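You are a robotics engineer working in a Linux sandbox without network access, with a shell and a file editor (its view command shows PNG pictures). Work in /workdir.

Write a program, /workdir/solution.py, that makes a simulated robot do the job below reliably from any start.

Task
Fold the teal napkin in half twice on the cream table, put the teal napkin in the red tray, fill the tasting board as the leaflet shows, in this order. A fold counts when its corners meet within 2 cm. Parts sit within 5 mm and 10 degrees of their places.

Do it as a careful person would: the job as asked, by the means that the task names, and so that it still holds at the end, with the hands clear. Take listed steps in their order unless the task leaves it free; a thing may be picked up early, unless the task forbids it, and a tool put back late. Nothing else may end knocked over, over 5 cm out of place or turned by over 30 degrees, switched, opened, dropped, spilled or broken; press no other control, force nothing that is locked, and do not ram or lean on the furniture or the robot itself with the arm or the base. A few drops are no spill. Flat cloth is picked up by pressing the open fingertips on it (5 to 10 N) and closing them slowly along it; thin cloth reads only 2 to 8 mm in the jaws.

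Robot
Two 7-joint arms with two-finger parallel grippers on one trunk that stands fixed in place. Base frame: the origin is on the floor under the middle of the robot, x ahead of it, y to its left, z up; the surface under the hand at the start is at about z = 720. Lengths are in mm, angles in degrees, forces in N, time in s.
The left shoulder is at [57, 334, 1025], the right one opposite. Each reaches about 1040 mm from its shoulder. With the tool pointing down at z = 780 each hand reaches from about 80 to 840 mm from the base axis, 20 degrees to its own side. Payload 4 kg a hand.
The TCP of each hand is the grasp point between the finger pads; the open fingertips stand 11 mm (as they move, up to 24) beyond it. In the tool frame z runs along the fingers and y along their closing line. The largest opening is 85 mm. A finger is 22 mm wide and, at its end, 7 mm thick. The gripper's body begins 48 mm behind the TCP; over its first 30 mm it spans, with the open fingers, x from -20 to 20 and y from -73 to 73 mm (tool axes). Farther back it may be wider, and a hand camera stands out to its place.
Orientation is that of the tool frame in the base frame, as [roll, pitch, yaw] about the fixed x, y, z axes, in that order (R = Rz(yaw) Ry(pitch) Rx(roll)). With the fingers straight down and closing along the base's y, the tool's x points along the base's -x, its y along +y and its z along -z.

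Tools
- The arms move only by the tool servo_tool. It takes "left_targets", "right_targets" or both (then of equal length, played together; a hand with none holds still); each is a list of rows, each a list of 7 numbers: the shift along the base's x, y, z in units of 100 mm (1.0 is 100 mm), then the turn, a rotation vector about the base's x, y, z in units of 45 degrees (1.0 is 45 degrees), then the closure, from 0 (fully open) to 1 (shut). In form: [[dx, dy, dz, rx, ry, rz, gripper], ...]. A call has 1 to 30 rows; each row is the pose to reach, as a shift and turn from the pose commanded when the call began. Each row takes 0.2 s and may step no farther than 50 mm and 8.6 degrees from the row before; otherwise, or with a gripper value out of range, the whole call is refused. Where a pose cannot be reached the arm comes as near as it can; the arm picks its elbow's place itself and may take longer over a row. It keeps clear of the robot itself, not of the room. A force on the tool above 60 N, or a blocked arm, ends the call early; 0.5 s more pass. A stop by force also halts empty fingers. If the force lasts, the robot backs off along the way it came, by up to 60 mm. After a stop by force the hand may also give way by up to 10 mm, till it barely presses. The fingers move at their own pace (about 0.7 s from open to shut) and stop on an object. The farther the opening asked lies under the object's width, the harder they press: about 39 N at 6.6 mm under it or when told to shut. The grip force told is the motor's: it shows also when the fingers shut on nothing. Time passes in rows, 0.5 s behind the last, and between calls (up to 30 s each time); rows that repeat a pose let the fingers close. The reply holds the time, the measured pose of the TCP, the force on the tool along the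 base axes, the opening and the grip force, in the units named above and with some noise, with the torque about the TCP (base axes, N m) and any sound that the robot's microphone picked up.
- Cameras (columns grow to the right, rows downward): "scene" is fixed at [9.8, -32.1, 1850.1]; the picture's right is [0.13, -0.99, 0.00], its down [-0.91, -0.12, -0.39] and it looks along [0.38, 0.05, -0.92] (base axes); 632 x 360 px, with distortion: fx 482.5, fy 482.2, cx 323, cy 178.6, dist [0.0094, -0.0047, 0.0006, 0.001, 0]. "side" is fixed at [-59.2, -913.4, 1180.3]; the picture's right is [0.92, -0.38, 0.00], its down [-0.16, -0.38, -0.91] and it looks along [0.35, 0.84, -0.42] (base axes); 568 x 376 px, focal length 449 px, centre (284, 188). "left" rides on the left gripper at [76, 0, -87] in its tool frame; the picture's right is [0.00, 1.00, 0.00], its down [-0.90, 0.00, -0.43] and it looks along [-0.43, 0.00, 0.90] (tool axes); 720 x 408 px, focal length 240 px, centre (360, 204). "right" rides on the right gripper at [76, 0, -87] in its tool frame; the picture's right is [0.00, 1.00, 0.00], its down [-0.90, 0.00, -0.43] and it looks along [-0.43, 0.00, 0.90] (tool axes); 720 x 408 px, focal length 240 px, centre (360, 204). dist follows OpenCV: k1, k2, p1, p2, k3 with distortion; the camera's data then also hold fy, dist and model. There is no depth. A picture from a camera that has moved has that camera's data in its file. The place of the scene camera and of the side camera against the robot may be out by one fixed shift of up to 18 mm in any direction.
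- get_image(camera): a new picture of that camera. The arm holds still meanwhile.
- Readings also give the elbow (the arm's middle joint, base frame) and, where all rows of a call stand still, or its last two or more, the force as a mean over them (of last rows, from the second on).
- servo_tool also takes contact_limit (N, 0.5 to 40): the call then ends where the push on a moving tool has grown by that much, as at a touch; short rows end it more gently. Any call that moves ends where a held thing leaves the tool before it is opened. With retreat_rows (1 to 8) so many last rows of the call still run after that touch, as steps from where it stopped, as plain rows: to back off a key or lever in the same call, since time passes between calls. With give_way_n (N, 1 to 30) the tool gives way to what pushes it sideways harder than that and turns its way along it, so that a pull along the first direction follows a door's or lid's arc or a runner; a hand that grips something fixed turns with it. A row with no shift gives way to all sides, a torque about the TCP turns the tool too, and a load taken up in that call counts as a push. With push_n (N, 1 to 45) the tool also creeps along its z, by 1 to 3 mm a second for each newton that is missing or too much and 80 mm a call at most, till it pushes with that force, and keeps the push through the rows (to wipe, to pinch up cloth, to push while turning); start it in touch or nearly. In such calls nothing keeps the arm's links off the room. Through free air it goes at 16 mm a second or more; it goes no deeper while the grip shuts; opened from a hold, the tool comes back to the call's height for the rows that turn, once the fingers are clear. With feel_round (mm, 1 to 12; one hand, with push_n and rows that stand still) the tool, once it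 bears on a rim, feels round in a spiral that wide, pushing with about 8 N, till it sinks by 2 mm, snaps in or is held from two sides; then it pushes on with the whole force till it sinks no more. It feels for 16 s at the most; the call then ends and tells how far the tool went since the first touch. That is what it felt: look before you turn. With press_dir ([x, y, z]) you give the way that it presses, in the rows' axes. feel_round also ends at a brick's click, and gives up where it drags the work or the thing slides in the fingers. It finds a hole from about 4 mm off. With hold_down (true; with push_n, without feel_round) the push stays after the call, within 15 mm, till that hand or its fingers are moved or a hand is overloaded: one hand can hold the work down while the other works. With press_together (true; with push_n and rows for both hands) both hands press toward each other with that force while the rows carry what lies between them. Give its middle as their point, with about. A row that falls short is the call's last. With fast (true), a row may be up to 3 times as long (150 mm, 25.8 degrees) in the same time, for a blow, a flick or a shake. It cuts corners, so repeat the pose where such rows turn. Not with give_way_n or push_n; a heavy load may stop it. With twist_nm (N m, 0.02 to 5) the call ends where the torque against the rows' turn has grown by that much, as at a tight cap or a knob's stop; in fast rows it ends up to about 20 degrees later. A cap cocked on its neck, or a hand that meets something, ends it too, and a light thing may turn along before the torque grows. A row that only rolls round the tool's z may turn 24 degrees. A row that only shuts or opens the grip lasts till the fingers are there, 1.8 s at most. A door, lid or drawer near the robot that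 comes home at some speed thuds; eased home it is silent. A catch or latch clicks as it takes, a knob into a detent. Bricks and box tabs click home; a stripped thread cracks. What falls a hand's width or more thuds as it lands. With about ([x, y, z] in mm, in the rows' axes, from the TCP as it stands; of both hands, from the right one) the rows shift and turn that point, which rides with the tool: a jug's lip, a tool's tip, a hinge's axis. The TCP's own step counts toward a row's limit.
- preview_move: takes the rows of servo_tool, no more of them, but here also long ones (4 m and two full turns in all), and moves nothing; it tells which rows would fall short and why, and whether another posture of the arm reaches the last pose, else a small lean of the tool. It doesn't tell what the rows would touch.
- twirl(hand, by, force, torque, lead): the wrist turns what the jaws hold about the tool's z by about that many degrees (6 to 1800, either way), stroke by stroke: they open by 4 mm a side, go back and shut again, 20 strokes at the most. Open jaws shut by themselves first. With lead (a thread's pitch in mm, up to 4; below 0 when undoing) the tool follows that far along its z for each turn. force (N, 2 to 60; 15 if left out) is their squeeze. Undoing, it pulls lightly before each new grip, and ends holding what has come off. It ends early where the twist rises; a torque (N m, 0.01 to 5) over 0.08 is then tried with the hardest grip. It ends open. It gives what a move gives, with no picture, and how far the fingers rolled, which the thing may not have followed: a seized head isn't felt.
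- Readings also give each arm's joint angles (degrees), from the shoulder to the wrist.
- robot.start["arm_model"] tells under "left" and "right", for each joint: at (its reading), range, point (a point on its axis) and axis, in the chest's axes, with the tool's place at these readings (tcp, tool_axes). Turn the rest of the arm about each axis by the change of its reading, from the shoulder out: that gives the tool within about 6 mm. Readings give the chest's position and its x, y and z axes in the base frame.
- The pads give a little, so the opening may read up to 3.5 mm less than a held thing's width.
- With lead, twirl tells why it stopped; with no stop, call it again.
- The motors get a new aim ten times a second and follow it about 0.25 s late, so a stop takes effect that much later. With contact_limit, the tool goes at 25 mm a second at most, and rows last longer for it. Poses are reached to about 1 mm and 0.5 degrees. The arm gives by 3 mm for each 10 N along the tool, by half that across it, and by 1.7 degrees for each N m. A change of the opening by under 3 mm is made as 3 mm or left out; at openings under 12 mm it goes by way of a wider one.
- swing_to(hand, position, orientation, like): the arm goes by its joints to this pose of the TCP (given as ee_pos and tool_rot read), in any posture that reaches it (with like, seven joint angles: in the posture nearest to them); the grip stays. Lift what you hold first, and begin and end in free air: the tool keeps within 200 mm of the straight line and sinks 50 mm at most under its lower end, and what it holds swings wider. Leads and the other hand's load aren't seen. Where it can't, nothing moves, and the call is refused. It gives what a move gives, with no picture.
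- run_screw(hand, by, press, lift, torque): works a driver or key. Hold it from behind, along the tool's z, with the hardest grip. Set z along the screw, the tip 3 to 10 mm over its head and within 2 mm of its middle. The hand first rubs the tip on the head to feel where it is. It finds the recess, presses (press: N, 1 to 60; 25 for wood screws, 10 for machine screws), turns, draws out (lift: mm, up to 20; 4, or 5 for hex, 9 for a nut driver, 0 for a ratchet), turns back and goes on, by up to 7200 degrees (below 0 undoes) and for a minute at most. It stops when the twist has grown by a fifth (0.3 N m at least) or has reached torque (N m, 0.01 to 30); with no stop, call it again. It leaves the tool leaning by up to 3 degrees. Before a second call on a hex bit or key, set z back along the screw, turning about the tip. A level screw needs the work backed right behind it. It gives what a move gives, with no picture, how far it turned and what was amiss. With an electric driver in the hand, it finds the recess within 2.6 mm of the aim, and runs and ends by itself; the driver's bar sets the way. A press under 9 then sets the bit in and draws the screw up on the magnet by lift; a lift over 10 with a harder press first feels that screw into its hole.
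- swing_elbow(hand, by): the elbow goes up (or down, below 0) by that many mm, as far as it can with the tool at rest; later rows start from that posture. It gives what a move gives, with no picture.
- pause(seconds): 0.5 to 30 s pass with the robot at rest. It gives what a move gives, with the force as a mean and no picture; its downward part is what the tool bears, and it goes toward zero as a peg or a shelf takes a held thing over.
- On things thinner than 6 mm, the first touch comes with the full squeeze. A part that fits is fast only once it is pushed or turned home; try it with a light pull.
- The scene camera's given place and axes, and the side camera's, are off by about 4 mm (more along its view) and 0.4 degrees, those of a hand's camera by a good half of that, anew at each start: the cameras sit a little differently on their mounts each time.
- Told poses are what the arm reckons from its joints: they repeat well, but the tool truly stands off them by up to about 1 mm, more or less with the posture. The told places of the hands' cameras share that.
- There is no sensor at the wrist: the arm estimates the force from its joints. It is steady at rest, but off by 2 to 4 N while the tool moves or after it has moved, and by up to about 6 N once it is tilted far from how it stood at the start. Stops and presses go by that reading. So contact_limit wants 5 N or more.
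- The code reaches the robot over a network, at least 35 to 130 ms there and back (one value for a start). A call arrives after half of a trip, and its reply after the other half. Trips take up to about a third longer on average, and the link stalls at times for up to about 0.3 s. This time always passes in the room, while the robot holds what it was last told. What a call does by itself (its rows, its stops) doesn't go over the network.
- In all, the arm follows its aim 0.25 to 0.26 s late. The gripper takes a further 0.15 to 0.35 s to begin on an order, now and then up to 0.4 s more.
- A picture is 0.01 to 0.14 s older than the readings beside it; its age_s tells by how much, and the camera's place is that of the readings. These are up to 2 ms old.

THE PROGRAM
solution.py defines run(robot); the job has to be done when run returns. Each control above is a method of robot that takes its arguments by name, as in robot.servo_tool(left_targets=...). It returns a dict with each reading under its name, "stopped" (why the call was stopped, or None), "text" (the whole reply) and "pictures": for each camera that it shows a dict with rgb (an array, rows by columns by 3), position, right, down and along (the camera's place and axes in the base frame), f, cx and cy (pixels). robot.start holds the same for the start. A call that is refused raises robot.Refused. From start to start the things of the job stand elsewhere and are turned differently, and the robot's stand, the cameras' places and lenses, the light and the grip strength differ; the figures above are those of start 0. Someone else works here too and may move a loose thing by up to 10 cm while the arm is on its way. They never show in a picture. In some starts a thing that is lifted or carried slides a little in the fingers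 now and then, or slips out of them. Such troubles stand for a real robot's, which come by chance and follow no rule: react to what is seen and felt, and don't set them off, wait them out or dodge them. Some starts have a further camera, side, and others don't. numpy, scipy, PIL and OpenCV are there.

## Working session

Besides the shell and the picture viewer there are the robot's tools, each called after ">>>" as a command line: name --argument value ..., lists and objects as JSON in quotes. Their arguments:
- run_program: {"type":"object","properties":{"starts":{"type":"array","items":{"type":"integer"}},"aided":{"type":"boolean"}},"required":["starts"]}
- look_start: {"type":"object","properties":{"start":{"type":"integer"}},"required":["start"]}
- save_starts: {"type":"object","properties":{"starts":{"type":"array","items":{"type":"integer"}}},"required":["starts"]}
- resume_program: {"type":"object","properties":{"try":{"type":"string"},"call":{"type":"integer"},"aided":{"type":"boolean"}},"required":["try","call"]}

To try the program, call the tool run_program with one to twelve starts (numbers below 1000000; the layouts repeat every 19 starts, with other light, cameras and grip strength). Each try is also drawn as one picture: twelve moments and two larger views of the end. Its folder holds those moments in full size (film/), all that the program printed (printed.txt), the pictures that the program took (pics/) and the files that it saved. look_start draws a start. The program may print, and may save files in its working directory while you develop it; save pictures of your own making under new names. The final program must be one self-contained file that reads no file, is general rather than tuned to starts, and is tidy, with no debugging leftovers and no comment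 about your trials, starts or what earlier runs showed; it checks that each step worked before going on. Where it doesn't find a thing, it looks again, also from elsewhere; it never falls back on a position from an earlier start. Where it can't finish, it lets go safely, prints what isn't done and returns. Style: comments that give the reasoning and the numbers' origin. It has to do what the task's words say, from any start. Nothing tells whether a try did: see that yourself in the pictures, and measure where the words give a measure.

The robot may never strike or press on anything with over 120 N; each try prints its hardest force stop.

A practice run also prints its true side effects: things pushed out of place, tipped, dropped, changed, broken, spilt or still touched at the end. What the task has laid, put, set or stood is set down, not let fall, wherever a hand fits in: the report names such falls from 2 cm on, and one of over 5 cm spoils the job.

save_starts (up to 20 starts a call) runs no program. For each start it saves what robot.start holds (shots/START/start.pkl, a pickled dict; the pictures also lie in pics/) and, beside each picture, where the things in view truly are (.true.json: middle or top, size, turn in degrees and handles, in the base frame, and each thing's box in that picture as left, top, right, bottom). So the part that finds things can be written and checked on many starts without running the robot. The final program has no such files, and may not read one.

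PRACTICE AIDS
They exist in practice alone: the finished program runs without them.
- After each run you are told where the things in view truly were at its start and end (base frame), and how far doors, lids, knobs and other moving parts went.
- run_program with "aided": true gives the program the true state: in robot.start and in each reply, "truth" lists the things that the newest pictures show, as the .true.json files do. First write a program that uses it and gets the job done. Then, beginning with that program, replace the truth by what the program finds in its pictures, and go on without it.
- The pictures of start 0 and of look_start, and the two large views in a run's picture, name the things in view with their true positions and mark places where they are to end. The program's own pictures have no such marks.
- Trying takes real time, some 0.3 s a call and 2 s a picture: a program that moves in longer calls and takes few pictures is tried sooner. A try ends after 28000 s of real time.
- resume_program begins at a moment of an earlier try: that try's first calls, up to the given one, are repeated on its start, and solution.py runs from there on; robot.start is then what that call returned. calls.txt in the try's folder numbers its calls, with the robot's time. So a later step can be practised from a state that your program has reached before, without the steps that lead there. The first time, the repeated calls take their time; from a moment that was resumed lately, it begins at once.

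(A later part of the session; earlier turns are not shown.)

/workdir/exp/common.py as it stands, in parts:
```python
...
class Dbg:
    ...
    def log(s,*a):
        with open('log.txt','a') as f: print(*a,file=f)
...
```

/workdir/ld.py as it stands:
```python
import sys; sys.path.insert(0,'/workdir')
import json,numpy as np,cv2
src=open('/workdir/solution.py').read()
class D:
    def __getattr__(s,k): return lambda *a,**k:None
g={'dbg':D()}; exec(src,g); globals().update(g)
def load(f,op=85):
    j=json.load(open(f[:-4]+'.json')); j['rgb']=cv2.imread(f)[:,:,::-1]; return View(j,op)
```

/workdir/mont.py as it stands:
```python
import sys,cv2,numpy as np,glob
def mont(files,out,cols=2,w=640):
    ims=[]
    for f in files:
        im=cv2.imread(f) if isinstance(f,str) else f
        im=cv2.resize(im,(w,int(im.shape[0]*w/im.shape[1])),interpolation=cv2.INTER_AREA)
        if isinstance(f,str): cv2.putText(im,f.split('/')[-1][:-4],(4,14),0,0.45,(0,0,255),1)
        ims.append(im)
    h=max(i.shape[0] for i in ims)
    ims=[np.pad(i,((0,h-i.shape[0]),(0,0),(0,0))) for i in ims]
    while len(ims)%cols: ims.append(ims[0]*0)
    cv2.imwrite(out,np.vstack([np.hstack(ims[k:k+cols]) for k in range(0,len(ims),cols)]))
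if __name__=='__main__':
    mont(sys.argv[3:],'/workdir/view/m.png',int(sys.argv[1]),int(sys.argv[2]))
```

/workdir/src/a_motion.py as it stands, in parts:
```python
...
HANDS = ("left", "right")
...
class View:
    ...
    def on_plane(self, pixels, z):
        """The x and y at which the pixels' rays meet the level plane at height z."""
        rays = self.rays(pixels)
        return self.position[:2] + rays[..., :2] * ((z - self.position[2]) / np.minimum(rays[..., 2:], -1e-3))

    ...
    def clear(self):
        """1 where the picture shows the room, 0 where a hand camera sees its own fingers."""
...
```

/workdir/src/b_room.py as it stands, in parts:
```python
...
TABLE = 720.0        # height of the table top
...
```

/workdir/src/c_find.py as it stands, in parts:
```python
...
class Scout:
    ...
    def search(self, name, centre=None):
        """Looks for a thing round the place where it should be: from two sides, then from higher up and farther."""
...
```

>>> run_program --starts '[1962,1963,1964,1965,1966,1967,1968,1969,1970,1971,1972,1973]' --aided true

```text
start 1962: the program ran to its end; ended at 611 s after 403 calls; force stops 0; side effects: none; picture: runs/073_start1962/film.png
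truly, at the start (base frame, mm): teal napkin middle [542.0, -125.0, 739.0], its own corners [[556.0, -10.0, 721.0], [589.0, -93.0, 721.0], [606.0, -191.0, 728.0], [436.0, -125.0, 723.0]], 23% lying open; cream table top [555.0, -50.0, 720.0], turned -90.0 degrees; red tray top [421.0, -356.0, 724.0], turned -77.0 degrees; vanilla taster middle [495.0, 397.0, 750.0], turned 45.0 degrees; wafer roll middle [604.0, 402.0, 762.0], turned -94.0 degrees; gelato spoon middle [595.0, 282.0, 771.0], turned -94.0 degrees; strawberry taster middle [423.0, 85.0, 750.0], turned -46.0 degrees; wafer roll middle [601.0, 362.0, 762.0], turned -94.0 degrees; gelato spoon middle [593.0, 242.0, 771.0], turned -94.0 degrees; chocolate taster middle [507.0, 251.0, 750.0], turned -51.0 degrees; wafer roll middle [598.0, 322.0, 762.0], turned -94.0 degrees; gelato spoon middle [590.0, 202.0, 771.0], turned -94.0 degrees; table number middle [587.0, 162.0, 771.0], turned -94.0 degrees; garnish rack middle [595.0, 282.0, 734.0], turned -94.0 degrees; tasting leaflet middle [749.0, 360.0, 853.0], turned -90.0 degrees; tasting board middle [380.0, 275.0, 730.0], turned -90.0 degrees
truly, at the end (base frame, mm): teal napkin middle [542.0, -125.0, 739.0], its own corners [[556.0, -10.0, 721.0], [589.0, -93.0, 721.0], [606.0, -191.0, 728.0], [436.0, -125.0, 723.0]], 23% lying open; cream table top [555.0, -50.0, 720.0], turned -90.0 degrees; red tray top [421.0, -356.0, 724.0], turned -77.0 degrees; vanilla taster middle [371.0, 362.0, 756.0], turned 2.0 degrees; wafer roll middle [604.0, 402.0, 762.0], turned -94.0 degrees; gelato spoon middle [411.0, 169.0, 770.0], turned -89.0 degrees; strawberry taster middle [467.0, 291.0, 743.0], turned -58.0 degrees; wafer roll middle [372.0, 202.0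, 797.0], turned -90.0 degrees; gelato spoon middle [413.0, 250.0, 770.0], turned -89.0 degrees; chocolate taster middle [372.0, 202.0, 756.0], turned -56.0 degrees; wafer roll middle [436.0, 345.0, 740.0], turned 51.0 degrees; gelato spoon middle [470.0, 351.0, 723.0], turned 57.0 degrees; table number middle [406.0, 385.0, 770.0], turned 92.0 degrees; tasting board middle [380.0, 274.0, 730.0], turned -90.0 degrees; red tray middle [421.0, -356.0, 730.0], turned -77.0 degrees; garnish rack middle [594.0, 282.0, 734.0], turned -94.0 degrees
Not done: strawberry taster: the strawberry was not where it had been; wafer in vanilla: the dropped wafer is not to be seen; wafer in strawberry: its taster is not in the board; spoon in hole 2: the fingers missed the part

start 1963: the program ran to its end; ended at 797 s after 503 calls; force stops 0; side effects: none; picture: runs/073_start1963/film.png
truly, at the start (base frame, mm): teal napkin middle [512.0, -32.0, 739.0], its own corners [[510.0, 83.0, 721.0], [570.0, -5.0, 721.0], [580.0, -88.0, 737.0], [467.0, -85.0, 721.0]], 23% lying open; cream table top [555.0, 0.0, 720.0], turned -90.0 degrees; red tray top [623.0, -353.0, 724.0], turned -94.0 degrees; vanilla taster middle [476.0, 358.0, 750.0], turned 22.0 degrees; wafer roll middle [582.0, 487.0, 762.0], turned -84.0 degrees; gelato spoon middle [595.0, 368.0, 771.0], turned -84.0 degrees; strawberry taster middle [643.0, 97.0, 750.0], turned -72.0 degrees; wafer roll middle [586.0, 448.0, 762.0], turned -84.0 degrees; gelato spoon middle [599.0, 328.0, 771.0], turned -84.0 degrees; chocolate taster middle [529.0, 142.0, 750.0], turned -161.0 degrees; wafer roll middle [590.0, 408.0, 762.0], turned -84.0 degrees; gelato spoon middle [603.0, 288.0, 771.0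], turned -84.0 degrees; table number middle [607.0, 249.0, 771.0], turned -84.0 degrees; garnish rack middle [595.0, 368.0, 734.0], turned -84.0 degrees; tasting leaflet middle [748.0, 409.0, 853.0], turned -90.0 degrees; tasting board middle [380.0, 325.0, 730.0], turned -90.0 degrees
truly, at the end (base frame, mm): teal napkin middle [512.0, -32.0, 739.0], its own corners [[510.0, 83.0, 721.0], [570.0, -5.0, 721.0], [580.0, -88.0, 737.0], [467.0, -85.0, 721.0]], 23% lying open; red tray top [623.0, -353.0, 724.0], turned -94.0 degrees; vanilla taster middle [372.0, 412.0, 756.0], turned 23.0 degrees; wafer roll middle [373.0, 252.0, 797.0], turned -88.0 degrees; gelato spoon middle [618.0, 339.0, 752.0], turned -158.0 degrees; strawberry taster middle [373.0, 333.0, 756.0], turned -70.0 degrees; wafer roll middle [372.0, 333.0, 797.0], turned -34.0 degrees; gelato spoon middle [411.0, 298.0, 770.0], turned -89.0 degrees; chocolate taster middle [373.0, 252.0, 756.0], turned 130.0 degrees; wafer roll middle [372.0, 413.0, 797.0], turned -90.0 degrees; gelato spoon middle [411.0, 375.0, 770.0], turned 91.0 degrees; table number middle [411.0, 428.0, 770.0], turned -89.0 degrees; tasting board middle [381.0, 324.0, 730.0], turned -90.0 degrees; garnish rack middle [598.0, 369.0, 734.0], turned -83.0 degrees; red tray middle [623.0, -353.0, 730.0], turned -94.0 degrees
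Not done: spoon in hole 4: the arm fell short of its aim

start 1964: the program ran to its end; ended at 617 s after 409 calls; force stops 1, the hardest at 61 N; side effects: tf cup0 on the floor; picture: runs/073_start1964/film.png
truly, at the start (base frame, mm): teal napkin middle [458.0, -115.0, 739.0], its own corners [[509.0, -18.0, 721.0], [508.0, -132.0, 721.0], [484.0, -206.0, 722.0], [391.0, -106.0, 721.0]], 20% lying open; cream table top [555.0, -50.0, 720.0], turned -90.0 degrees; red tray top [553.0, -381.0, 724.0], turned -125.0 degrees; vanilla taster middle [553.0, 89.0, 750.0], turned -26.0 degrees; wafer roll middle [587.0, 403.0, 762.0], turned -92.0 degrees; gelato spoon middle [583.0, 283.0, 771.0], turned -92.0 degrees; strawberry taster middle [484.0, 229.0, 750.0], turned 124.0 degrees; wafer roll middle [586.0, 363.0, 762.0], turned -92.0 degrees; gelato spoon middle [582.0, 243.0, 771.0], turned -92.0 degrees; chocolate taster middle [479.0, 314.0, 750.0], turned 39.0 degrees; wafer roll middle [584.0, 323.0, 762.0], turned -92.0 degrees; gelato spoon middle [580.0, 203.0, 771.0], turned -92.0 degrees; table number middle [579.0, 163.0, 771.0], turned -92.0 degrees; tasting leaflet middle [729.0, 333.0, 853.0], turned -89.0 degrees; garnish rack middle [583.0, 283.0, 734.0], turned -92.0 degrees; tasting board middle [380.0, 275.0, 730.0], turned -90.0 degrees
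truly, at the end (base frame, mm): teal napkin middle [458.0, -115.0, 739.0], its own corners [[509.0, -18.0, 721.0], [508.0, -132.0, 721.0], [484.0, -206.0, 722.0], [391.0, -106.0, 721.0]], 20% lying open; cream table top [555.0, -50.0, 720.0], turned -90.0 degrees; red tray top [553.0, -381.0, 724.0], turned -125.0 degrees; vanilla taster middle [38.0, 566.0, 23.0], turned 129.0 degrees; wafer roll middle [583.0, 403.0, 762.0], turned -92.0 degrees; gelato spoon middle [419.0, 197.0, 770.0], turned -103.0 degrees; strawberry taster middle [409.0, 317.0, 756.0], turned 106.0 degrees; wafer roll middle [390.0, 239.0, 797.0], turned 136.0 degrees; gelato spoon middle [434.0, 274.0, 770.0], turned -103.0 degrees; chocolate taster middle [390.0, 239.0, 756.0], turned -6.0 degrees; wafer roll middle [409.0, 317.0, 797.0], turned -105.0 degrees; gelato spoon middle [457.0, 353.0, 770.0], turned -103.0 degrees; table number middle [466.0, 407.0, 770.0], turned 87.0 degrees; tasting board middle [415.0, 307.0, 730.0], turned -104.0 degrees; garnish rack middle [578.0, 283.0, 734.0], turned -92.0 degrees; red tray middle [553.0, -381.0, 730.0], turned -125.0 degrees
Not done: vanilla taster: the vanilla was not where it had been; wafer in vanilla: its taster is not in the board

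start 1965: the program ran to its end; ended at 464 s after 319 calls; force stops 0; side effects: none; picture: runs/073_start1965/film.png
truly, at the start (base frame, mm): teal napkin middle [394.0, -148.0, 742.0], its own corners [[457.0, -63.0, 721.0], [450.0, -171.0, 724.0], [417.0, -238.0, 721.0], [328.0, -117.0, 721.0]], 23% lying open; cream table top [505.0, -100.0, 720.0], turned -90.0 degrees; red tray top [481.0, -381.0, 724.0], turned -81.0 degrees; vanilla taster middle [403.0, 419.0, 750.0], turned -80.0 degrees; wafer roll middle [536.0, 368.0, 762.0], turned -92.0 degrees; gelato spoon middle [533.0, 248.0, 771.0], turned -92.0 degrees; strawberry taster middle [500.0, 51.0, 750.0], turned -150.0 degrees; wafer roll middle [535.0, 328.0, 762.0], turned -92.0 degrees; gelato spoon middle [531.0, 208.0, 771.0], turned -92.0 degrees; chocolate taster middle [425.0, 99.0, 750.0], turned 90.0 degrees; wafer roll middle [534.0, 288.0, 762.0], turned -92.0 degrees; gelato spoon middle [530.0, 168.0, 771.0], turned -92.0 degrees; table number middle [529.0, 128.0, 771.0], turned -92.0 degrees; tasting leaflet middle [683.0, 290.0, 853.0], turned -89.0 degrees; garnish rack middle [533.0, 248.0, 734.0], turned -92.0 degrees; tasting board middle [330.0, 225.0, 730.0], turned -90.0 degrees
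truly, at the end (base frame, mm): teal napkin middle [394.0, -148.0, 742.0], its own corners [[457.0, -63.0, 721.0], [450.0, -171.0, 724.0], [417.0, -238.0, 721.0], [328.0, -117.0, 721.0]], 23% lying open; cream table top [505.0, -100.0, 720.0], turned -90.0 degrees; red tray top [481.0, -381.0, 724.0], turned -81.0 degrees; vanilla taster middle [323.0, 313.0, 756.0], turned 1.0 degrees; wafer roll middle [322.0, 153.0, 797.0], turned -91.0 degrees; gelato spoon middle [533.0, 248.0, 771.0], turned -92.0 degrees; strawberry taster middle [323.0, 233.0, 756.0], turned -137.0 degrees; wafer roll middle [323.0, 233.0, 797.0], turned -93.0 degrees; gelato spoon middle [532.0, 208.0, 771.0], turned -92.0 degrees; chocolate taster middle [322.0, 153.0, 756.0], turned 86.0 degrees; wafer roll middle [323.0, 313.0, 797.0], turned -169.0 degrees; gelato spoon middle [362.0, 277.0, 770.0], turned -90.0 degrees; table number middle [361.0, 332.0, 770.0], turned -89.0 degrees; tasting board middle [331.0, 225.0, 730.0], turned -90.0 degrees; red tray middle [481.0, -381.0, 730.0], turned -81.0 degrees; garnish rack middle [533.0, 248.0, 734.0], turned -92.0 degrees
Not done: spoon in hole 3: the rack was not where it had been; spoon in hole 4: the rack was not where it had been

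start 1966: the program ran to its end; ended at 587 s after 383 calls; force stops 0; side effects: none; picture: runs/073_start1966/film.png
truly, at the start (base frame, mm): teal napkin middle [564.0, -63.0, 738.0], its own corners [[582.0, 50.0, 721.0], [622.0, -64.0, 721.0], [626.0, -127.0, 726.0], [488.0, -85.0, 721.0]], 24% lying open; cream table top [655.0, 0.0, 720.0], turned -90.0 degrees; red tray top [573.0, -335.0, 724.0], turned -121.0 degrees; vanilla taster middle [674.0, 479.0, 750.0], turned 94.0 degrees; wafer roll middle [686.0, 402.0, 762.0], turned -85.0 degrees; gelato spoon middle [696.0, 282.0, 771.0], turned -85.0 degrees; strawberry taster middle [552.0, 82.0, 750.0], turned -87.0 degrees; wafer roll middle [689.0, 362.0, 762.0], turned -85.0 degrees; gelato spoon middle [699.0, 243.0, 771.0], turned -85.0 degrees; chocolate taster middle [575.0, 420.0, 750.0], turned -98.0 degrees; wafer roll middle [693.0, 322.0, 762.0], turned -85.0 degrees; gelato spoon middle [702.0, 203.0, 771.0], turned -85.0 degrees; table number middle [706.0, 163.0, 771.0], turned -85.0 degrees; tasting board middle [480.0, 325.0, 730.0], turned -90.0 degrees; garnish rack middle [696.0, 282.0, 734.0], turned -85.0 degrees; tasting leaflet middle [849.0, 410.0, 853.0], turned -90.0 degrees
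truly, at the end (base frame, mm): teal napkin middle [564.0, -63.0, 738.0], its own corners [[582.0, 50.0, 721.0], [622.0, -64.0, 721.0], [626.0, -127.0, 726.0], [488.0, -85.0, 721.0]], 24% lying open; cream table top [655.0, 0.0, 720.0], turned -90.0 degrees; red tray top [573.0, -335.0, 724.0], turned -121.0 degrees; vanilla taster middle [470.0, 412.0, 756.0], turned 92.0 degrees; wafer roll middle [472.0, 251.0, 797.0], turned -89.0 degrees; gelato spoon middle [511.0, 218.0, 770.0], turned -89.0 degrees; strawberry taster middle [471.0, 332.0, 756.0], turned -90.0 degrees; wafer roll middle [471.0, 332.0, 797.0], turned -152.0 degrees; gelato spoon middle [510.0, 298.0, 770.0], turned 91.0 degrees; chocolate taster middle [472.0, 251.0, 756.0], turned -127.0 degrees; wafer roll middle [469.0, 412.0, 797.0], turned -88.0 degrees; gelato spoon middle [509.0, 378.0, 770.0], turned -89.0 degrees; table number middle [549.0, 411.0, 725.0], turned -163.0 degrees; tasting board middle [479.0, 324.0, 730.0], turned -89.0 degrees; red tray middle [573.0, -335.0, 730.0], turned -121.0 degrees
Not done: number in hole 1: the fingers missed the part

start 1967: the program ran to its end; ended at 737 s after 492 calls; force stops 0; side effects: none; picture: runs/073_start1967/film.png
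truly, at the start (base frame, mm): teal napkin middle [588.0, -138.0, 740.0], its own corners [[598.0, -18.0, 721.0], [652.0, -113.0, 721.0], [630.0, -250.0, 741.0], [494.0, -143.0, 721.0]], 24% lying open; cream table top [655.0, -50.0, 720.0], turned -90.0 degrees; red tray top [741.0, -284.0, 724.0], turned -93.0 degrees; vanilla taster middle [618.0, 370.0, 750.0], turned -86.0 degrees; wafer roll middle [659.0, 298.0, 762.0], turned -85.0 degrees; gelato spoon middle [669.0, 179.0, 771.0], turned -85.0 degrees; strawberry taster middle [494.0, 73.0, 750.0], turned -112.0 degrees; wafer roll middle [662.0, 259.0, 762.0], turned -85.0 degrees; gelato spoon middle [672.0, 139.0, 771.0], turned -85.0 degrees; chocolate taster middle [573.0, 85.0, 750.0], turned 101.0 degrees; wafer roll middle [666.0, 219.0, 762.0], turned -85.0 degrees; gelato spoon middle [676.0, 99.0, 771.0], turned -85.0 degrees; table number middle [679.0, 59.0, 771.0], turned -85.0 degrees; tasting board middle [480.0, 275.0, 730.0], turned -90.0 degrees; garnish rack middle [669.0, 179.0, 734.0], turned -85.0 degrees; tasting leaflet middle [834.0, 370.0, 853.0], turned -90.0 degrees
truly, at the end (base frame, mm): teal napkin middle [588.0, -138.0, 740.0], its own corners [[598.0, -18.0, 721.0], [652.0, -113.0, 721.0], [630.0, -250.0, 741.0], [494.0, -143.0, 721.0]], 24% lying open; cream table top [655.0, -50.0, 720.0], turned -90.0 degrees; red tray top [741.0, -284.0, 724.0], turned -93.0 degrees; vanilla taster middle [471.0, 362.0, 756.0], turned -117.0 degrees; wafer roll middle [548.0, 492.0, 724.0], turned 31.0 degrees; gelato spoon middle [512.0, 169.0, 770.0], turned -89.0 degrees; strawberry taster middle [473.0, 282.0, 756.0], turned -78.0 degrees; wafer roll middle [473.0, 282.0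, 797.0], turned -92.0 degrees; gelato spoon middle [558.0, 509.0, 723.0], turned -154.0 degrees; chocolate taster middle [474.0, 202.0, 756.0], turned 99.0 degrees; wafer roll middle [471.0, 362.0, 797.0], turned -90.0 degrees; gelato spoon middle [510.0, 328.0, 770.0], turned -89.0 degrees; table number middle [509.0, 382.0, 770.0], turned 91.0 degrees; tasting board middle [481.0, 274.0, 730.0], turned -89.0 degrees
Not done: wafer in chocolate: the rack was not where it had been; spoon in hole 3: the fingers missed the part

start 1968: the program ran to its end; ended at 33 s after 21 calls; force stops 0; side effects: none; picture: runs/073_start1968/film.png
truly, at the start (base frame, mm): teal napkin middle [522.0, -93.0, 739.0], its own corners [[496.0, 5.0, 721.0], [572.0, -64.0, 721.0], [594.0, -140.0, 736.0], [468.0, -116.0, 721.0]], 21% lying open; cream table top [605.0, -50.0, 720.0], turned -90.0 degrees; red tray top [601.0, -329.0, 724.0], turned -79.0 degrees; vanilla taster middle [542.0, 295.0, 750.0], turned -118.0 degrees; wafer roll middle [657.0, 334.0, 762.0], turned -99.0 degrees; gelato spoon middle [637.0, 216.0, 771.0], turned -99.0 degrees; strawberry taster middle [506.0, 104.0, 750.0], turned -111.0 degrees; wafer roll middle [651.0, 295.0, 762.0], turned -99.0 degrees; gelato spoon middle [631.0, 176.0, 771.0], turned -99.0 degrees; chocolate taster middle [577.0, 471.0, 750.0], turned -80.0 degrees; wafer roll middle [644.0, 255.0, 762.0], turned -99.0 degrees; gelato spoon middle [624.0, 137.0, 771.0], turned -99.0 degrees; table number middle [618.0, 97.0, 771.0], turned -99.0 degrees; tasting board middle [430.0, 275.0, 730.0], turned -90.0 degrees; red tray middle [601.0, -329.0, 730.0], turned -79.0 degrees; garnish rack middle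 [637.0, 216.0, 734.0], turned -99.0 degrees
truly, at the end (base frame, mm): teal napkin middle [522.0, -93.0, 739.0], its own corners [[496.0, 5.0, 721.0], [572.0, -64.0, 721.0], [594.0, -140.0, 736.0], [468.0, -116.0, 721.0]], 21% lying open; cream table top [605.0, -50.0, 720.0], turned -90.0 degrees; red tray top [601.0, -329.0, 724.0], turned -79.0 degrees; vanilla taster middle [542.0, 295.0, 750.0], turned -118.0 degrees; wafer roll middle [657.0, 334.0, 762.0], turned -99.0 degrees; gelato spoon middle [637.0, 216.0, 771.0], turned -99.0 degrees; strawberry taster middle [506.0, 104.0, 750.0], turned -111.0 degrees; wafer roll middle [651.0, 295.0, 762.0], turned -99.0 degrees; gelato spoon middle [631.0, 176.0, 771.0], turned -99.0 degrees; chocolate taster middle [577.0, 471.0, 750.0], turned -80.0 degrees; wafer roll middle [644.0, 255.0, 762.0], turned -99.0 degrees; gelato spoon middle [624.0, 137.0, 771.0], turned -99.0 degrees; table number middle [618.0, 97.0, 771.0], turned -99.0 degrees; tasting leaflet middle [799.0, 360.0, 853.0], turned -90.0 degrees; garnish rack middle [637.0, 216.0, 734.0], turned -99.0 degrees; tasting board middle [430.0, 275.0, 730.0], turned -90.0 degrees
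Not done: the whole job: the board is not to be seen

start 1969: the program ran to its end; ended at 1165 s after 711 calls; force stops 0; side effects: tf wafer1 broken; picture: runs/073_start1969/film.png
truly, at the start (base frame, mm): teal napkin middle [441.0, 6.0, 739.0], its own corners [[462.0, 109.0, 721.0], [499.0, -1.0, 721.0], [499.0, -73.0, 721.0], [361.0, -4.0, 721.0]], 22% lying open; cream table top [505.0, 0.0, 720.0], turned -90.0 degrees; red tray top [534.0, -298.0, 724.0], turned -87.0 degrees; vanilla taster middle [425.0, 345.0, 750.0], turned -78.0 degrees; wafer roll middle [535.0, 415.0, 762.0], turned -85.0 degrees; gelato spoon middle [544.0, 296.0, 771.0], turned -85.0 degrees; strawberry taster middle [442.0, 240.0, 750.0], turned 10.0 degrees; wafer roll middle [538.0, 376.0, 762.0], turned -85.0 degrees; gelato spoon middle [547.0, 256.0, 771.0], turned -85.0 degrees; chocolate taster middle [433.0, 520.0, 750.0], turned -49.0 degrees; wafer roll middle [541.0, 336.0, 762.0], turned -85.0 degrees; gelato spoon middle [550.0, 216.0, 771.0], turned -85.0 degrees; table number middle [554.0, 176.0, 771.0], turned -85.0 degrees; tasting leaflet middle [695.0, 423.0, 853.0], turned -90.0 degrees; garnish rack middle [544.0, 296.0, 734.0], turned -85.0 degrees; tasting board middle [330.0, 325.0, 730.0], turned -90.0 degrees
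truly, at the end (base frame, mm): teal napkin middle [441.0, 6.0, 739.0], its own corners [[462.0, 109.0, 721.0], [499.0, -1.0, 721.0], [499.0, -73.0, 721.0], [361.0, -4.0, 721.0]], 22% lying open; cream table top [505.0, 0.0, 720.0], turned -90.0 degrees; red tray top [534.0, -298.0, 724.0], turned -87.0 degrees; vanilla taster middle [321.0, 407.0, 756.0], turned -62.0 degrees; wafer roll middle [322.0, 247.0, 797.0], turned -88.0 degrees; gelato spoon middle [407.0, 566.0, 723.0], turned -151.0 degrees; strawberry taster middle [322.0, 327.0, 756.0], turned 14.0 degrees; wafer roll middle [401.0, 551.0, 721.0], turned 32.0 degrees; gelato spoon middle [360.0, 289.0, 770.0], turned -88.0 degrees; chocolate taster middle [323.0, 247.0, 756.0], turned -23.0 degrees; wafer roll middle [321.0, 407.0, 797.0], turned -91.0 degrees; gelato spoon middle [359.0, 369.0, 770.0], turned -88.0 degrees; table number middle [359.0, 427.0, 770.0], turned 92.0 degrees; tasting board middle [330.0, 319.0, 730.0], turned -89.0 degrees; garnish rack middle [542.0, 296.0, 734.0], turned -86.0 degrees; red tray middle [534.0, -298.0, 730.0], turned -87.0 degrees
Not done: wafer in strawberry: the rack was not where it had been; spoon in hole 4: the fingers missed the part

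start 1970: the program ran to its end; ended at 783 s after 550 calls; force stops 0; side effects: none; picture: runs/073_start1970/film.png
truly, at the start (base frame, mm): teal napkin middle [453.0, -124.0, 737.0], its own corners [[494.0, -6.0, 721.0], [536.0, -108.0, 721.0], [510.0, -204.0, 721.0], [367.0, -139.0, 721.0]], 28% lying open; cream table top [505.0, -100.0, 720.0], turned -90.0 degrees; red tray top [446.0, -395.0, 724.0], turned -54.0 degrees; vanilla taster middle [441.0, 301.0, 750.0], turned -80.0 degrees; wafer roll middle [557.0, 304.0, 762.0], turned -94.0 degrees; gelato spoon middle [550.0, 184.0, 771.0], turned -94.0 degrees; strawberry taster middle [440.0, 146.0, 750.0], turned -158.0 degrees; wafer roll middle [555.0, 264.0, 762.0], turned -94.0 degrees; gelato spoon middle [547.0, 144.0, 771.0], turned -94.0 degrees; chocolate taster middle [453.0, 36.0, 750.0], turned -125.0 degrees; wafer roll middle [552.0, 224.0, 762.0], turned -94.0 degrees; gelato spoon middle [544.0, 104.0, 771.0], turned -94.0 degrees; table number middle [542.0, 64.0, 771.0], turned -94.0 degrees; tasting leaflet middle [699.0, 310.0, 853.0], turned -90.0 degrees; garnish rack middle [550.0, 184.0, 734.0], turned -94.0 degrees; red tray middle [446.0, -395.0, 730.0], turned -54.0 degrees
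truly, at the end (base frame, mm): teal napkin middle [453.0, -124.0, 737.0], its own corners [[494.0, -6.0, 721.0], [536.0, -108.0, 721.0], [510.0, -204.0, 721.0], [367.0, -139.0, 721.0]], 28% lying open; cream table top [505.0, -100.0, 720.0], turned -90.0 degrees; red tray top [446.0, -395.0, 724.0], turned -54.0 degrees; vanilla taster middle [415.0, 434.0, 743.0], turned 95.0 degrees; wafer roll middle [557.0, 304.0, 762.0], turned -94.0 degrees; gelato spoon middle [549.0, 184.0, 771.0], turned -94.0 degrees; strawberry taster middle [377.0, 250.0, 756.0], turned -157.0 degrees; wafer roll middle [555.0, 264.0, 762.0], turned -94.0 degrees; gelato spoon middle [547.0, 144.0, 771.0], turned -94.0 degrees; chocolate taster middle [348.0, 176.0, 756.0], turned -147.0 degrees; wafer roll middle [552.0, 224.0, 762.0], turned -94.0 degrees; gelato spoon middle [544.0, 104.0, 771.0], turned -94.0 degrees; table number middle [452.0, 332.0, 770.0], turned 81.0 degrees; tasting board middle [381.0, 240.0, 730.0], turned -111.0 degrees; red tray middle [446.0, -395.0, 730.0], turned -54.0 degrees; garnish rack middle [549.0, 184.0, 734.0], turned -94.0 degrees
Not done: vanilla taster: the arm fell short of its aim; wafer in vanilla: its taster is not in the board; wafer in strawberry: the arm fell short of its aim; wafer in chocolate: the arm fell short of its aim; spoon in hole 2: the arm fell short of its aim; spoon in hole 3: the arm fell short of its aim; spoon in hole 4: the arm fell short of its aim

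start 1971: the program ran to its end; ended at 595 s after 396 calls; force stops 10, the hardest at 70 N; side effects: none; picture: runs/073_start1971/film.png
truly, at the start (base frame, mm): teal napkin middle [423.0, -102.0, 739.0], its own corners [[463.0, -1.0, 722.0], [467.0, -107.0, 721.0], [434.0, -214.0, 721.0], [340.0, -65.0, 721.0]], 23% lying open; cream table top [505.0, -100.0, 720.0], turned -90.0 degrees; red tray top [466.0, -476.0, 724.0], turned -106.0 degrees; vanilla taster middle [471.0, 372.0, 750.0], turned -89.0 degrees; wafer roll middle [551.0, 352.0, 762.0], turned -92.0 degrees; gelato spoon middle [547.0, 232.0, 771.0], turned -92.0 degrees; strawberry taster middle [467.0, 101.0, 750.0], turned -32.0 degrees; wafer roll middle [550.0, 312.0, 762.0], turned -92.0 degrees; gelato spoon middle [546.0, 192.0, 771.0], turned -92.0 degrees; chocolate taster middle [441.0, 265.0, 750.0], turned 2.0 degrees; wafer roll middle [548.0, 272.0, 762.0], turned -92.0 degrees; gelato spoon middle [545.0, 152.0, 771.0], turned -92.0 degrees; table number middle [544.0, 112.0, 771.0], turned -92.0 degrees; garnish rack middle [547.0, 232.0, 734.0], turned -92.0 degrees; tasting leaflet middle [694.0, 302.0, 853.0], turned -90.0 degrees; tasting board middle [330.0, 225.0, 730.0], turned -90.0 degrees
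truly, at the end (base frame, mm): teal napkin middle [423.0, -102.0, 739.0], its own corners [[463.0, -1.0, 722.0], [467.0, -107.0, 721.0], [434.0, -214.0, 721.0], [340.0, -65.0, 721.0]], 23% lying open; cream table top [505.0, -100.0, 720.0], turned -90.0 degrees; red tray top [466.0, -476.0, 724.0], turned -106.0 degrees; vanilla taster middle [322.0, 313.0, 756.0], turned -49.0 degrees; wafer roll middle [551.0, 353.0, 762.0], turned -92.0 degrees; gelato spoon middle [361.0, 119.0, 770.0], turned -91.0 degrees; strawberry taster middle [217.0, 236.0, 744.0], turned -139.0 degrees; wafer roll middle [323.0, 153.0, 797.0], turned -88.0 degrees; gelato spoon middle [361.0, 199.0, 770.0], turned -91.0 degrees; chocolate taster middle [323.0, 153.0, 756.0], turned -21.0 degrees; wafer roll middle [323.0, 313.0, 797.0], turned 179.0 degrees; gelato spoon middle [357.0, 277.0, 770.0], turned 89.0 degrees; table number middle [312.0, 340.0, 745.0], turned -91.0 degrees; tasting board middle [331.0, 225.0, 730.0], turned -90.0 degrees; red tray middle [466.0, -476.0, 730.0], turned -106.0 degrees; garnish rack middle [547.0, 233.0, 734.0], turned -92.0 degrees
Not done: number in hole 1: the dropped number is not to be seen; strawberry taster: the strawberry is not to be seen; wafer in strawberry: its taster is not in the board

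start 1972: the program ran to its end; ended at 547 s after 360 calls; force stops 0; side effects: none; picture: runs/073_start1972/film.png
truly, at the start (base frame, mm): teal napkin middle [423.0, -144.0, 739.0], its own corners [[463.0, -40.0, 721.0], [467.0, -159.0, 721.0], [450.0, -233.0, 721.0], [359.0, -139.0, 721.0]], 20% lying open; cream table top [505.0, -100.0, 720.0], turned -90.0 degrees; red tray top [582.0, -417.0, 724.0], turned -107.0 degrees; vanilla taster middle [431.0, 245.0, 750.0], turned 162.0 degrees; wafer roll middle [534.0, 290.0, 762.0], turned -91.0 degrees; gelato spoon middle [532.0, 170.0, 771.0], turned -91.0 degrees; strawberry taster middle [381.0, 11.0, 750.0], turned 133.0 degrees; wafer roll middle [534.0, 250.0, 762.0], turned -91.0 degrees; gelato spoon middle [531.0, 130.0, 771.0], turned -91.0 degrees; chocolate taster middle [528.0, 411.0, 750.0], turned 159.0 degrees; wafer roll middle [533.0, 210.0, 762.0], turned -91.0 degrees; gelato spoon middle [531.0, 90.0, 771.0], turned -91.0 degrees; table number middle [530.0, 50.0, 771.0], turned -91.0 degrees; tasting board middle [330.0, 225.0, 730.0], turned -90.0 degrees; tasting leaflet middle [702.0, 297.0, 853.0], turned -90.0 degrees; garnish rack middle [532.0, 170.0, 734.0], turned -91.0 degrees
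truly, at the end (base frame, mm): teal napkin middle [423.0, -144.0, 739.0], its own corners [[463.0, -40.0, 721.0], [467.0, -159.0, 721.0], [450.0, -233.0, 721.0], [359.0, -139.0, 721.0]], 20% lying open; cream table top [505.0, -100.0, 720.0], turned -90.0 degrees; red tray top [582.0, -417.0, 724.0], turned -107.0 degrees; vanilla taster middle [322.0, 312.0, 756.0], turned 150.0 degrees; wafer roll middle [321.0, 153.0, 797.0], turned -91.0 degrees; gelato spoon middle [363.0, 117.0, 770.0], turned -90.0 degrees; strawberry taster middle [322.0, 232.0, 756.0], turned 136.0 degrees; wafer roll middle [321.0, 232.0, 797.0], turned 176.0 degrees; gelato spoon middle [360.0, 198.0, 770.0], turned -90.0 degrees; chocolate taster middle [321.0, 152.0, 756.0], turned -176.0 degrees; wafer roll middle [321.0, 312.0, 797.0], turned -91.0 degrees; gelato spoon middle [360.0, 278.0, 770.0], turned 90.0 degrees; table number middle [360.0, 332.0, 770.0], turned 90.0 degrees; tasting board middle [330.0, 224.0, 730.0], turned -90.0 degrees; garnish rack middle [531.0, 170.0, 734.0], turned -90.0 degrees; red tray middle [582.0, -417.0, 730.0], turned -107.0 degrees
The job is done.

start 1973: the program ran to its end; ended at 30 s after 21 calls; force stops 0; side effects: none; picture: runs/073_start1973/film.png
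truly, at the start (base frame, mm): teal napkin middle [537.0, -74.0, 740.0], its own corners [[588.0, 44.0, 721.0], [589.0, -83.0, 721.0], [589.0, -176.0, 721.0], [446.0, -34.0, 726.0]], 25% lying open; cream table top [605.0, -100.0, 720.0], turned -90.0 degrees; red tray top [628.0, -392.0, 724.0], turned -68.0 degrees; vanilla taster middle [529.0, 180.0, 750.0], turned -154.0 degrees; wafer roll middle [645.0, 320.0, 762.0], turned -92.0 degrees; gelato spoon middle [640.0, 200.0, 771.0], turned -92.0 degrees; strawberry taster middle [468.0, 424.0, 750.0], turned -81.0 degrees; wafer roll middle [643.0, 280.0, 762.0], turned -92.0 degrees; gelato spoon middle [639.0, 160.0, 771.0], turned -92.0 degrees; chocolate taster middle [554.0, 290.0, 750.0], turned 44.0 degrees; wafer roll middle [642.0, 240.0, 762.0], turned -92.0 degrees; gelato spoon middle [637.0, 120.0, 771.0], turned -92.0 degrees; table number middle [636.0, 80.0, 771.0], turned -92.0 degrees; garnish rack middle [640.0, 200.0, 734.0], turned -92.0 degrees; tasting board middle [430.0, 225.0, 730.0], turned -90.0 degrees; tasting leaflet middle [793.0, 311.0, 853.0], turned -92.0 degrees
truly, at the end (base frame, mm): teal napkin middle [537.0, -74.0, 740.0], its own corners [[588.0, 44.0, 721.0], [589.0, -83.0, 721.0], [589.0, -176.0, 721.0], [446.0, -34.0, 726.0]], 25% lying open; cream table top [605.0, -100.0, 720.0], turned -90.0 degrees; red tray top [628.0, -392.0, 724.0], turned -68.0 degrees; vanilla taster middle [529.0, 180.0, 750.0], turned -154.0 degrees; wafer roll middle [645.0, 320.0, 762.0], turned -92.0 degrees; gelato spoon middle [640.0, 200.0, 771.0], turned -92.0 degrees; strawberry taster middle [468.0, 424.0, 750.0], turned -81.0 degrees; wafer roll middle [643.0, 280.0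, 762.0], turned -92.0 degrees; gelato spoon middle [639.0, 160.0, 771.0], turned -92.0 degrees; chocolate taster middle [554.0, 290.0, 750.0], turned 44.0 degrees; wafer roll middle [642.0, 240.0, 762.0], turned -92.0 degrees; gelato spoon middle [637.0, 120.0, 771.0], turned -92.0 degrees; table number middle [636.0, 80.0, 771.0], turned -92.0 degrees; tasting leaflet middle [793.0, 311.0, 853.0], turned -92.0 degrees; garnish rack middle [640.0, 200.0, 734.0], turned -92.0 degrees; red tray middle [628.0, -392.0, 730.0], turned -68.0 degrees
Not done: the whole job: the leaflet is not to be seen
```

```bash
cd /workdir; cat runs/073_start1968/log.txt runs/073_start1973/log.txt | cut -c1-160; ls runs/073_start1968/pics/*.png runs/073_start1973/pics/*.png; python3 mont.py 3 640 $(ls runs/073_start1968/pics/*_left.png | sed -n '2,4p') $(ls runs/073_start1973/pics/*_left.png | sed -n '2,4p')
```

```text
  found table 0.68 [600. -58.] err [-4.6 -8.1] 0.0
  found leaflet 0.52 [799. 399.]
  found board 0.47 [646. -11.] err [ 215.8 -285.6] -19.5
  found board 0.42 [437. 271.] err [ 7.3 -4.2] 0.8
  found board 0.36 [483. 269.] err [52.7 -6. ] 18.0
  found board 0.60 [788. 347.] err [357.6  72.2] 1.5
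GIVEUP the whole job: the board is not to be seen
32.6 #21 END [[496, 5, 721], [572, -64, 721], [594, -140, 736], [468, -116, 721]] d 103 81 129 124 x 176 116 top 783.0 open 0.21
  found table 0.68 [ 600. -107.] err [-5.  -6.6] 0.0
  found leaflet 0.40 [797. 308.]
  found leaflet 0.23 [814. 344.] err [20.6 33.1] 2.0
  found leaflet 0.24 [581. 394.] err [-211.9   82.9] 2.0
  found leaflet 0.24 [501. 465.] err [-291.9  154.4] 2.0
GIVEUP the whole job: the leaflet is not to be seen
29.4 #21 END [[588, 44, 721], [589, -83, 721], [589, -176, 721], [446, -34, 726]] d 127 93 202 162 x 220 151 top 788.0 open 0.25
runs/073_start1968/pics/000_left.png
runs/073_start1968/pics/000_right.png
runs/073_start1968/pics/000_scene.png
runs/073_start1968/pics/000_side.png
runs/073_start1968/pics/004_left.png
runs/073_start1968/pics/005_right.png
runs/073_start1968/pics/007_left.png
runs/073_start1968/pics/008_right.png
runs/073_start1968/pics/012_left.png
runs/073_start1968/pics/015_left.png
runs/073_start1968/pics/017_left.png
runs/073_start1968/pics/020_left.png
runs/073_start1968/pics/022_left.png
runs/073_start1968/pics/025_left.png
runs/073_start1968/pics/026_scene.png
runs/073_start1973/pics/000_left.png
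runs/073_start1973/pics/000_right.png
runs/073_start1973/pics/000_scene.png
runs/073_start1973/pics/000_side.png
runs/073_start1973/pics/004_left.png
runs/073_start1973/pics/005_right.png
runs/073_start1973/pics/007_left.png
runs/073_start1973/pics/008_right.png
runs/073_start1973/pics/012_left.png
runs/073_start1973/pics/015_left.png
runs/073_start1973/pics/017_left.png
runs/073_start1973/pics/020_left.png
runs/073_start1973/pics/022_left.png
runs/073_start1973/pics/025_left.png
runs/073_start1973/pics/026_scene.png
```

View /workdir/view/m.png

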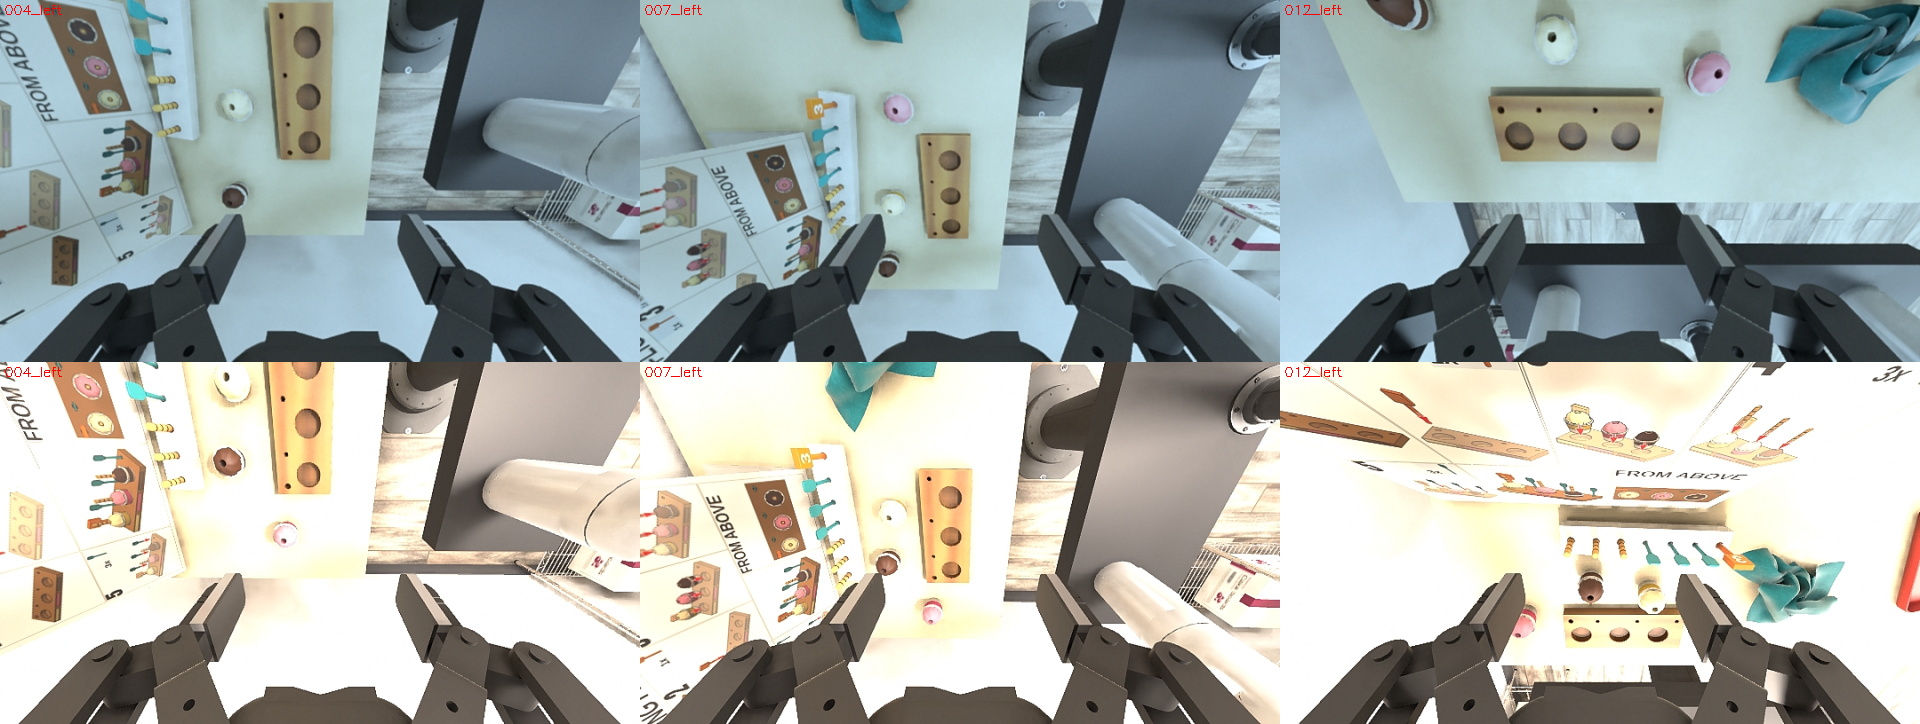

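```bash
cd /workdir && cat > lt.py <<'E'
from ld import *
import glob,re,multiprocessing as mp
D={}
for d in sorted(glob.glob('runs/*_start*'))+sorted(glob.glob('shots/*')):
    k=int(re.search(r'(\d+)$',d).group(1))
    if glob.glob(d+'/pics/000_left.png'): D[k]=d
def one(k):
    o=[]
    for h in HANDS:
        v=load(D[k]+f'/pics/000_{h}.png'); rgb=v.rgb[::6,::6]
        pl=v.on_plane(6.0*np.moveaxis(np.indices(rgb.shape[:2])[::-1],0,-1),TABLE)
        m=(v.clear[::6,::6]>0)&(np.abs(pl[...,0]-560)<200)&(np.abs(pl[...,1])<500)&(rgb.astype(int).sum(-1)>np.percentile(rgb[v.clear[::6,::6]>0].astype(int).sum(-1),35))
        c=np.median(rgb[m],axis=0); l=np.log(c+8); o+=[*c,l[0]-l[1],l[2]-l[1],(rgb[m].max(-1)>=253).mean()]
    return k,o
if __name__=='__main__':
    with mp.Pool(2) as p: R=p.map(one,sorted(D))
    A=np.array([o for k,o in R]).reshape(-1,6); K=[(k,h) for k,o in R for h in 'LR']; np.set_printoptions(suppress=True,precision=2)
    print(len(A)); print(np.percentile(A,[0,1,5,25,50,75,95,99,100],axis=0))
    for j,n in ((1,'G'),(3,'r-g'),(4,'b-g'),(5,'sat')):
        i=np.argsort(A[:,j]); print(n,'low',[(K[a],round(A[a,j],2)) for a in i[:7]]); print(n,'high',[(K[a],round(A[a,j],2)) for a in i[::-1][:9]])
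E
python3 lt.py | sed 's/np.float64//g'
```

```text
312
[[120.   113.    91.    -0.14  -0.25   0.  ]
 [151.   139.55 117.67  -0.03  -0.23   0.  ]
 [159.55 151.55 125.55   0.    -0.2    0.  ]
 [176.   167.   141.     0.03  -0.17   0.  ]
 [186.   178.   153.     0.05  -0.15   0.  ]
 [197.   188.   161.25   0.06  -0.13   0.  ]
 [215.   204.45 180.     0.09  -0.09   0.  ]
 [231.89 217.89 189.     0.12  -0.07   0.01]
 [255.   255.   245.     0.25   0.     1.  ]]
G low [((27, 'R'), (113.0)), ((12, 'L'), (120.0)), ((62, 'L'), (138.0)), ((3825, 'L'), (139.0)), ((1964, 'L'), (144.0)), ((11, 'L'), (145.0)), ((91, 'R'), (145.0))]
G high [((1973, 'L'), (255.0)), ((60, 'R'), (219.0)), ((98, 'L'), (219.0)), ((63, 'R'), (218.0)), ((1951, 'L'), (217.0)), ((81, 'L'), (215.0)), ((88, 'L'), (214.0)), ((43, 'R'), (213.0)), ((84, 'L'), (213.0))]
r-g low [((1968, 'L'), (-0.14)), ((43, 'R'), (-0.06)), ((97, 'R'), (-0.04)), ((40, 'L'), (-0.03)), ((89, 'L'), (-0.03)), ((1962, 'L'), (-0.01)), ((86, 'L'), (-0.01))]
r-g high [((104, 'R'), (0.25)), ((6, 'R'), (0.17)), ((50, 'R'), (0.13)), ((17, 'R'), (0.13)), ((80, 'R'), (0.11)), ((13, 'R'), (0.11)), ((79, 'R'), (0.11)), ((109, 'L'), (0.11)), ((1964, 'R'), (0.1))]
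b-g low [((6, 'R'), (-0.25)), ((104, 'R'), (-0.25)), ((50, 'R'), (-0.23)), ((17, 'R'), (-0.23)), ((62, 'L'), (-0.23)), ((1972, 'L'), (-0.22)), ((1909, 'R'), (-0.22))]
b-g high [((1968, 'L'), (0.0)), ((1973, 'L'), (-0.04)), ((1969, 'L'), (-0.07)), ((106, 'L'), (-0.07)), ((1957, 'L'), (-0.07)), ((97, 'R'), (-0.08)), ((65, 'L'), (-0.08)), ((1965, 'L'), (-0.08)), ((1920, 'L'), (-0.08))]
sat low [((1923, 'L'), (0.0)), ((1927, 'R'), (0.0)), ((1927, 'L'), (0.0)), ((1926, 'R'), (0.0)), ((1926, 'L'), (0.0)), ((1925, 'R'), (0.0)), ((1925, 'L'), (0.0))]
sat high [((1973, 'L'), (1.0)), ((63, 'R'), (0.11)), ((1951, 'L'), (0.05)), ((60, 'R'), (0.01)), ((98, 'L'), (0.01)), ((84, 'L'), (0.01)), ((42, 'L'), (0.0)), ((88, 'L'), (0.0)), ((104, 'R'), (0.0))]
```

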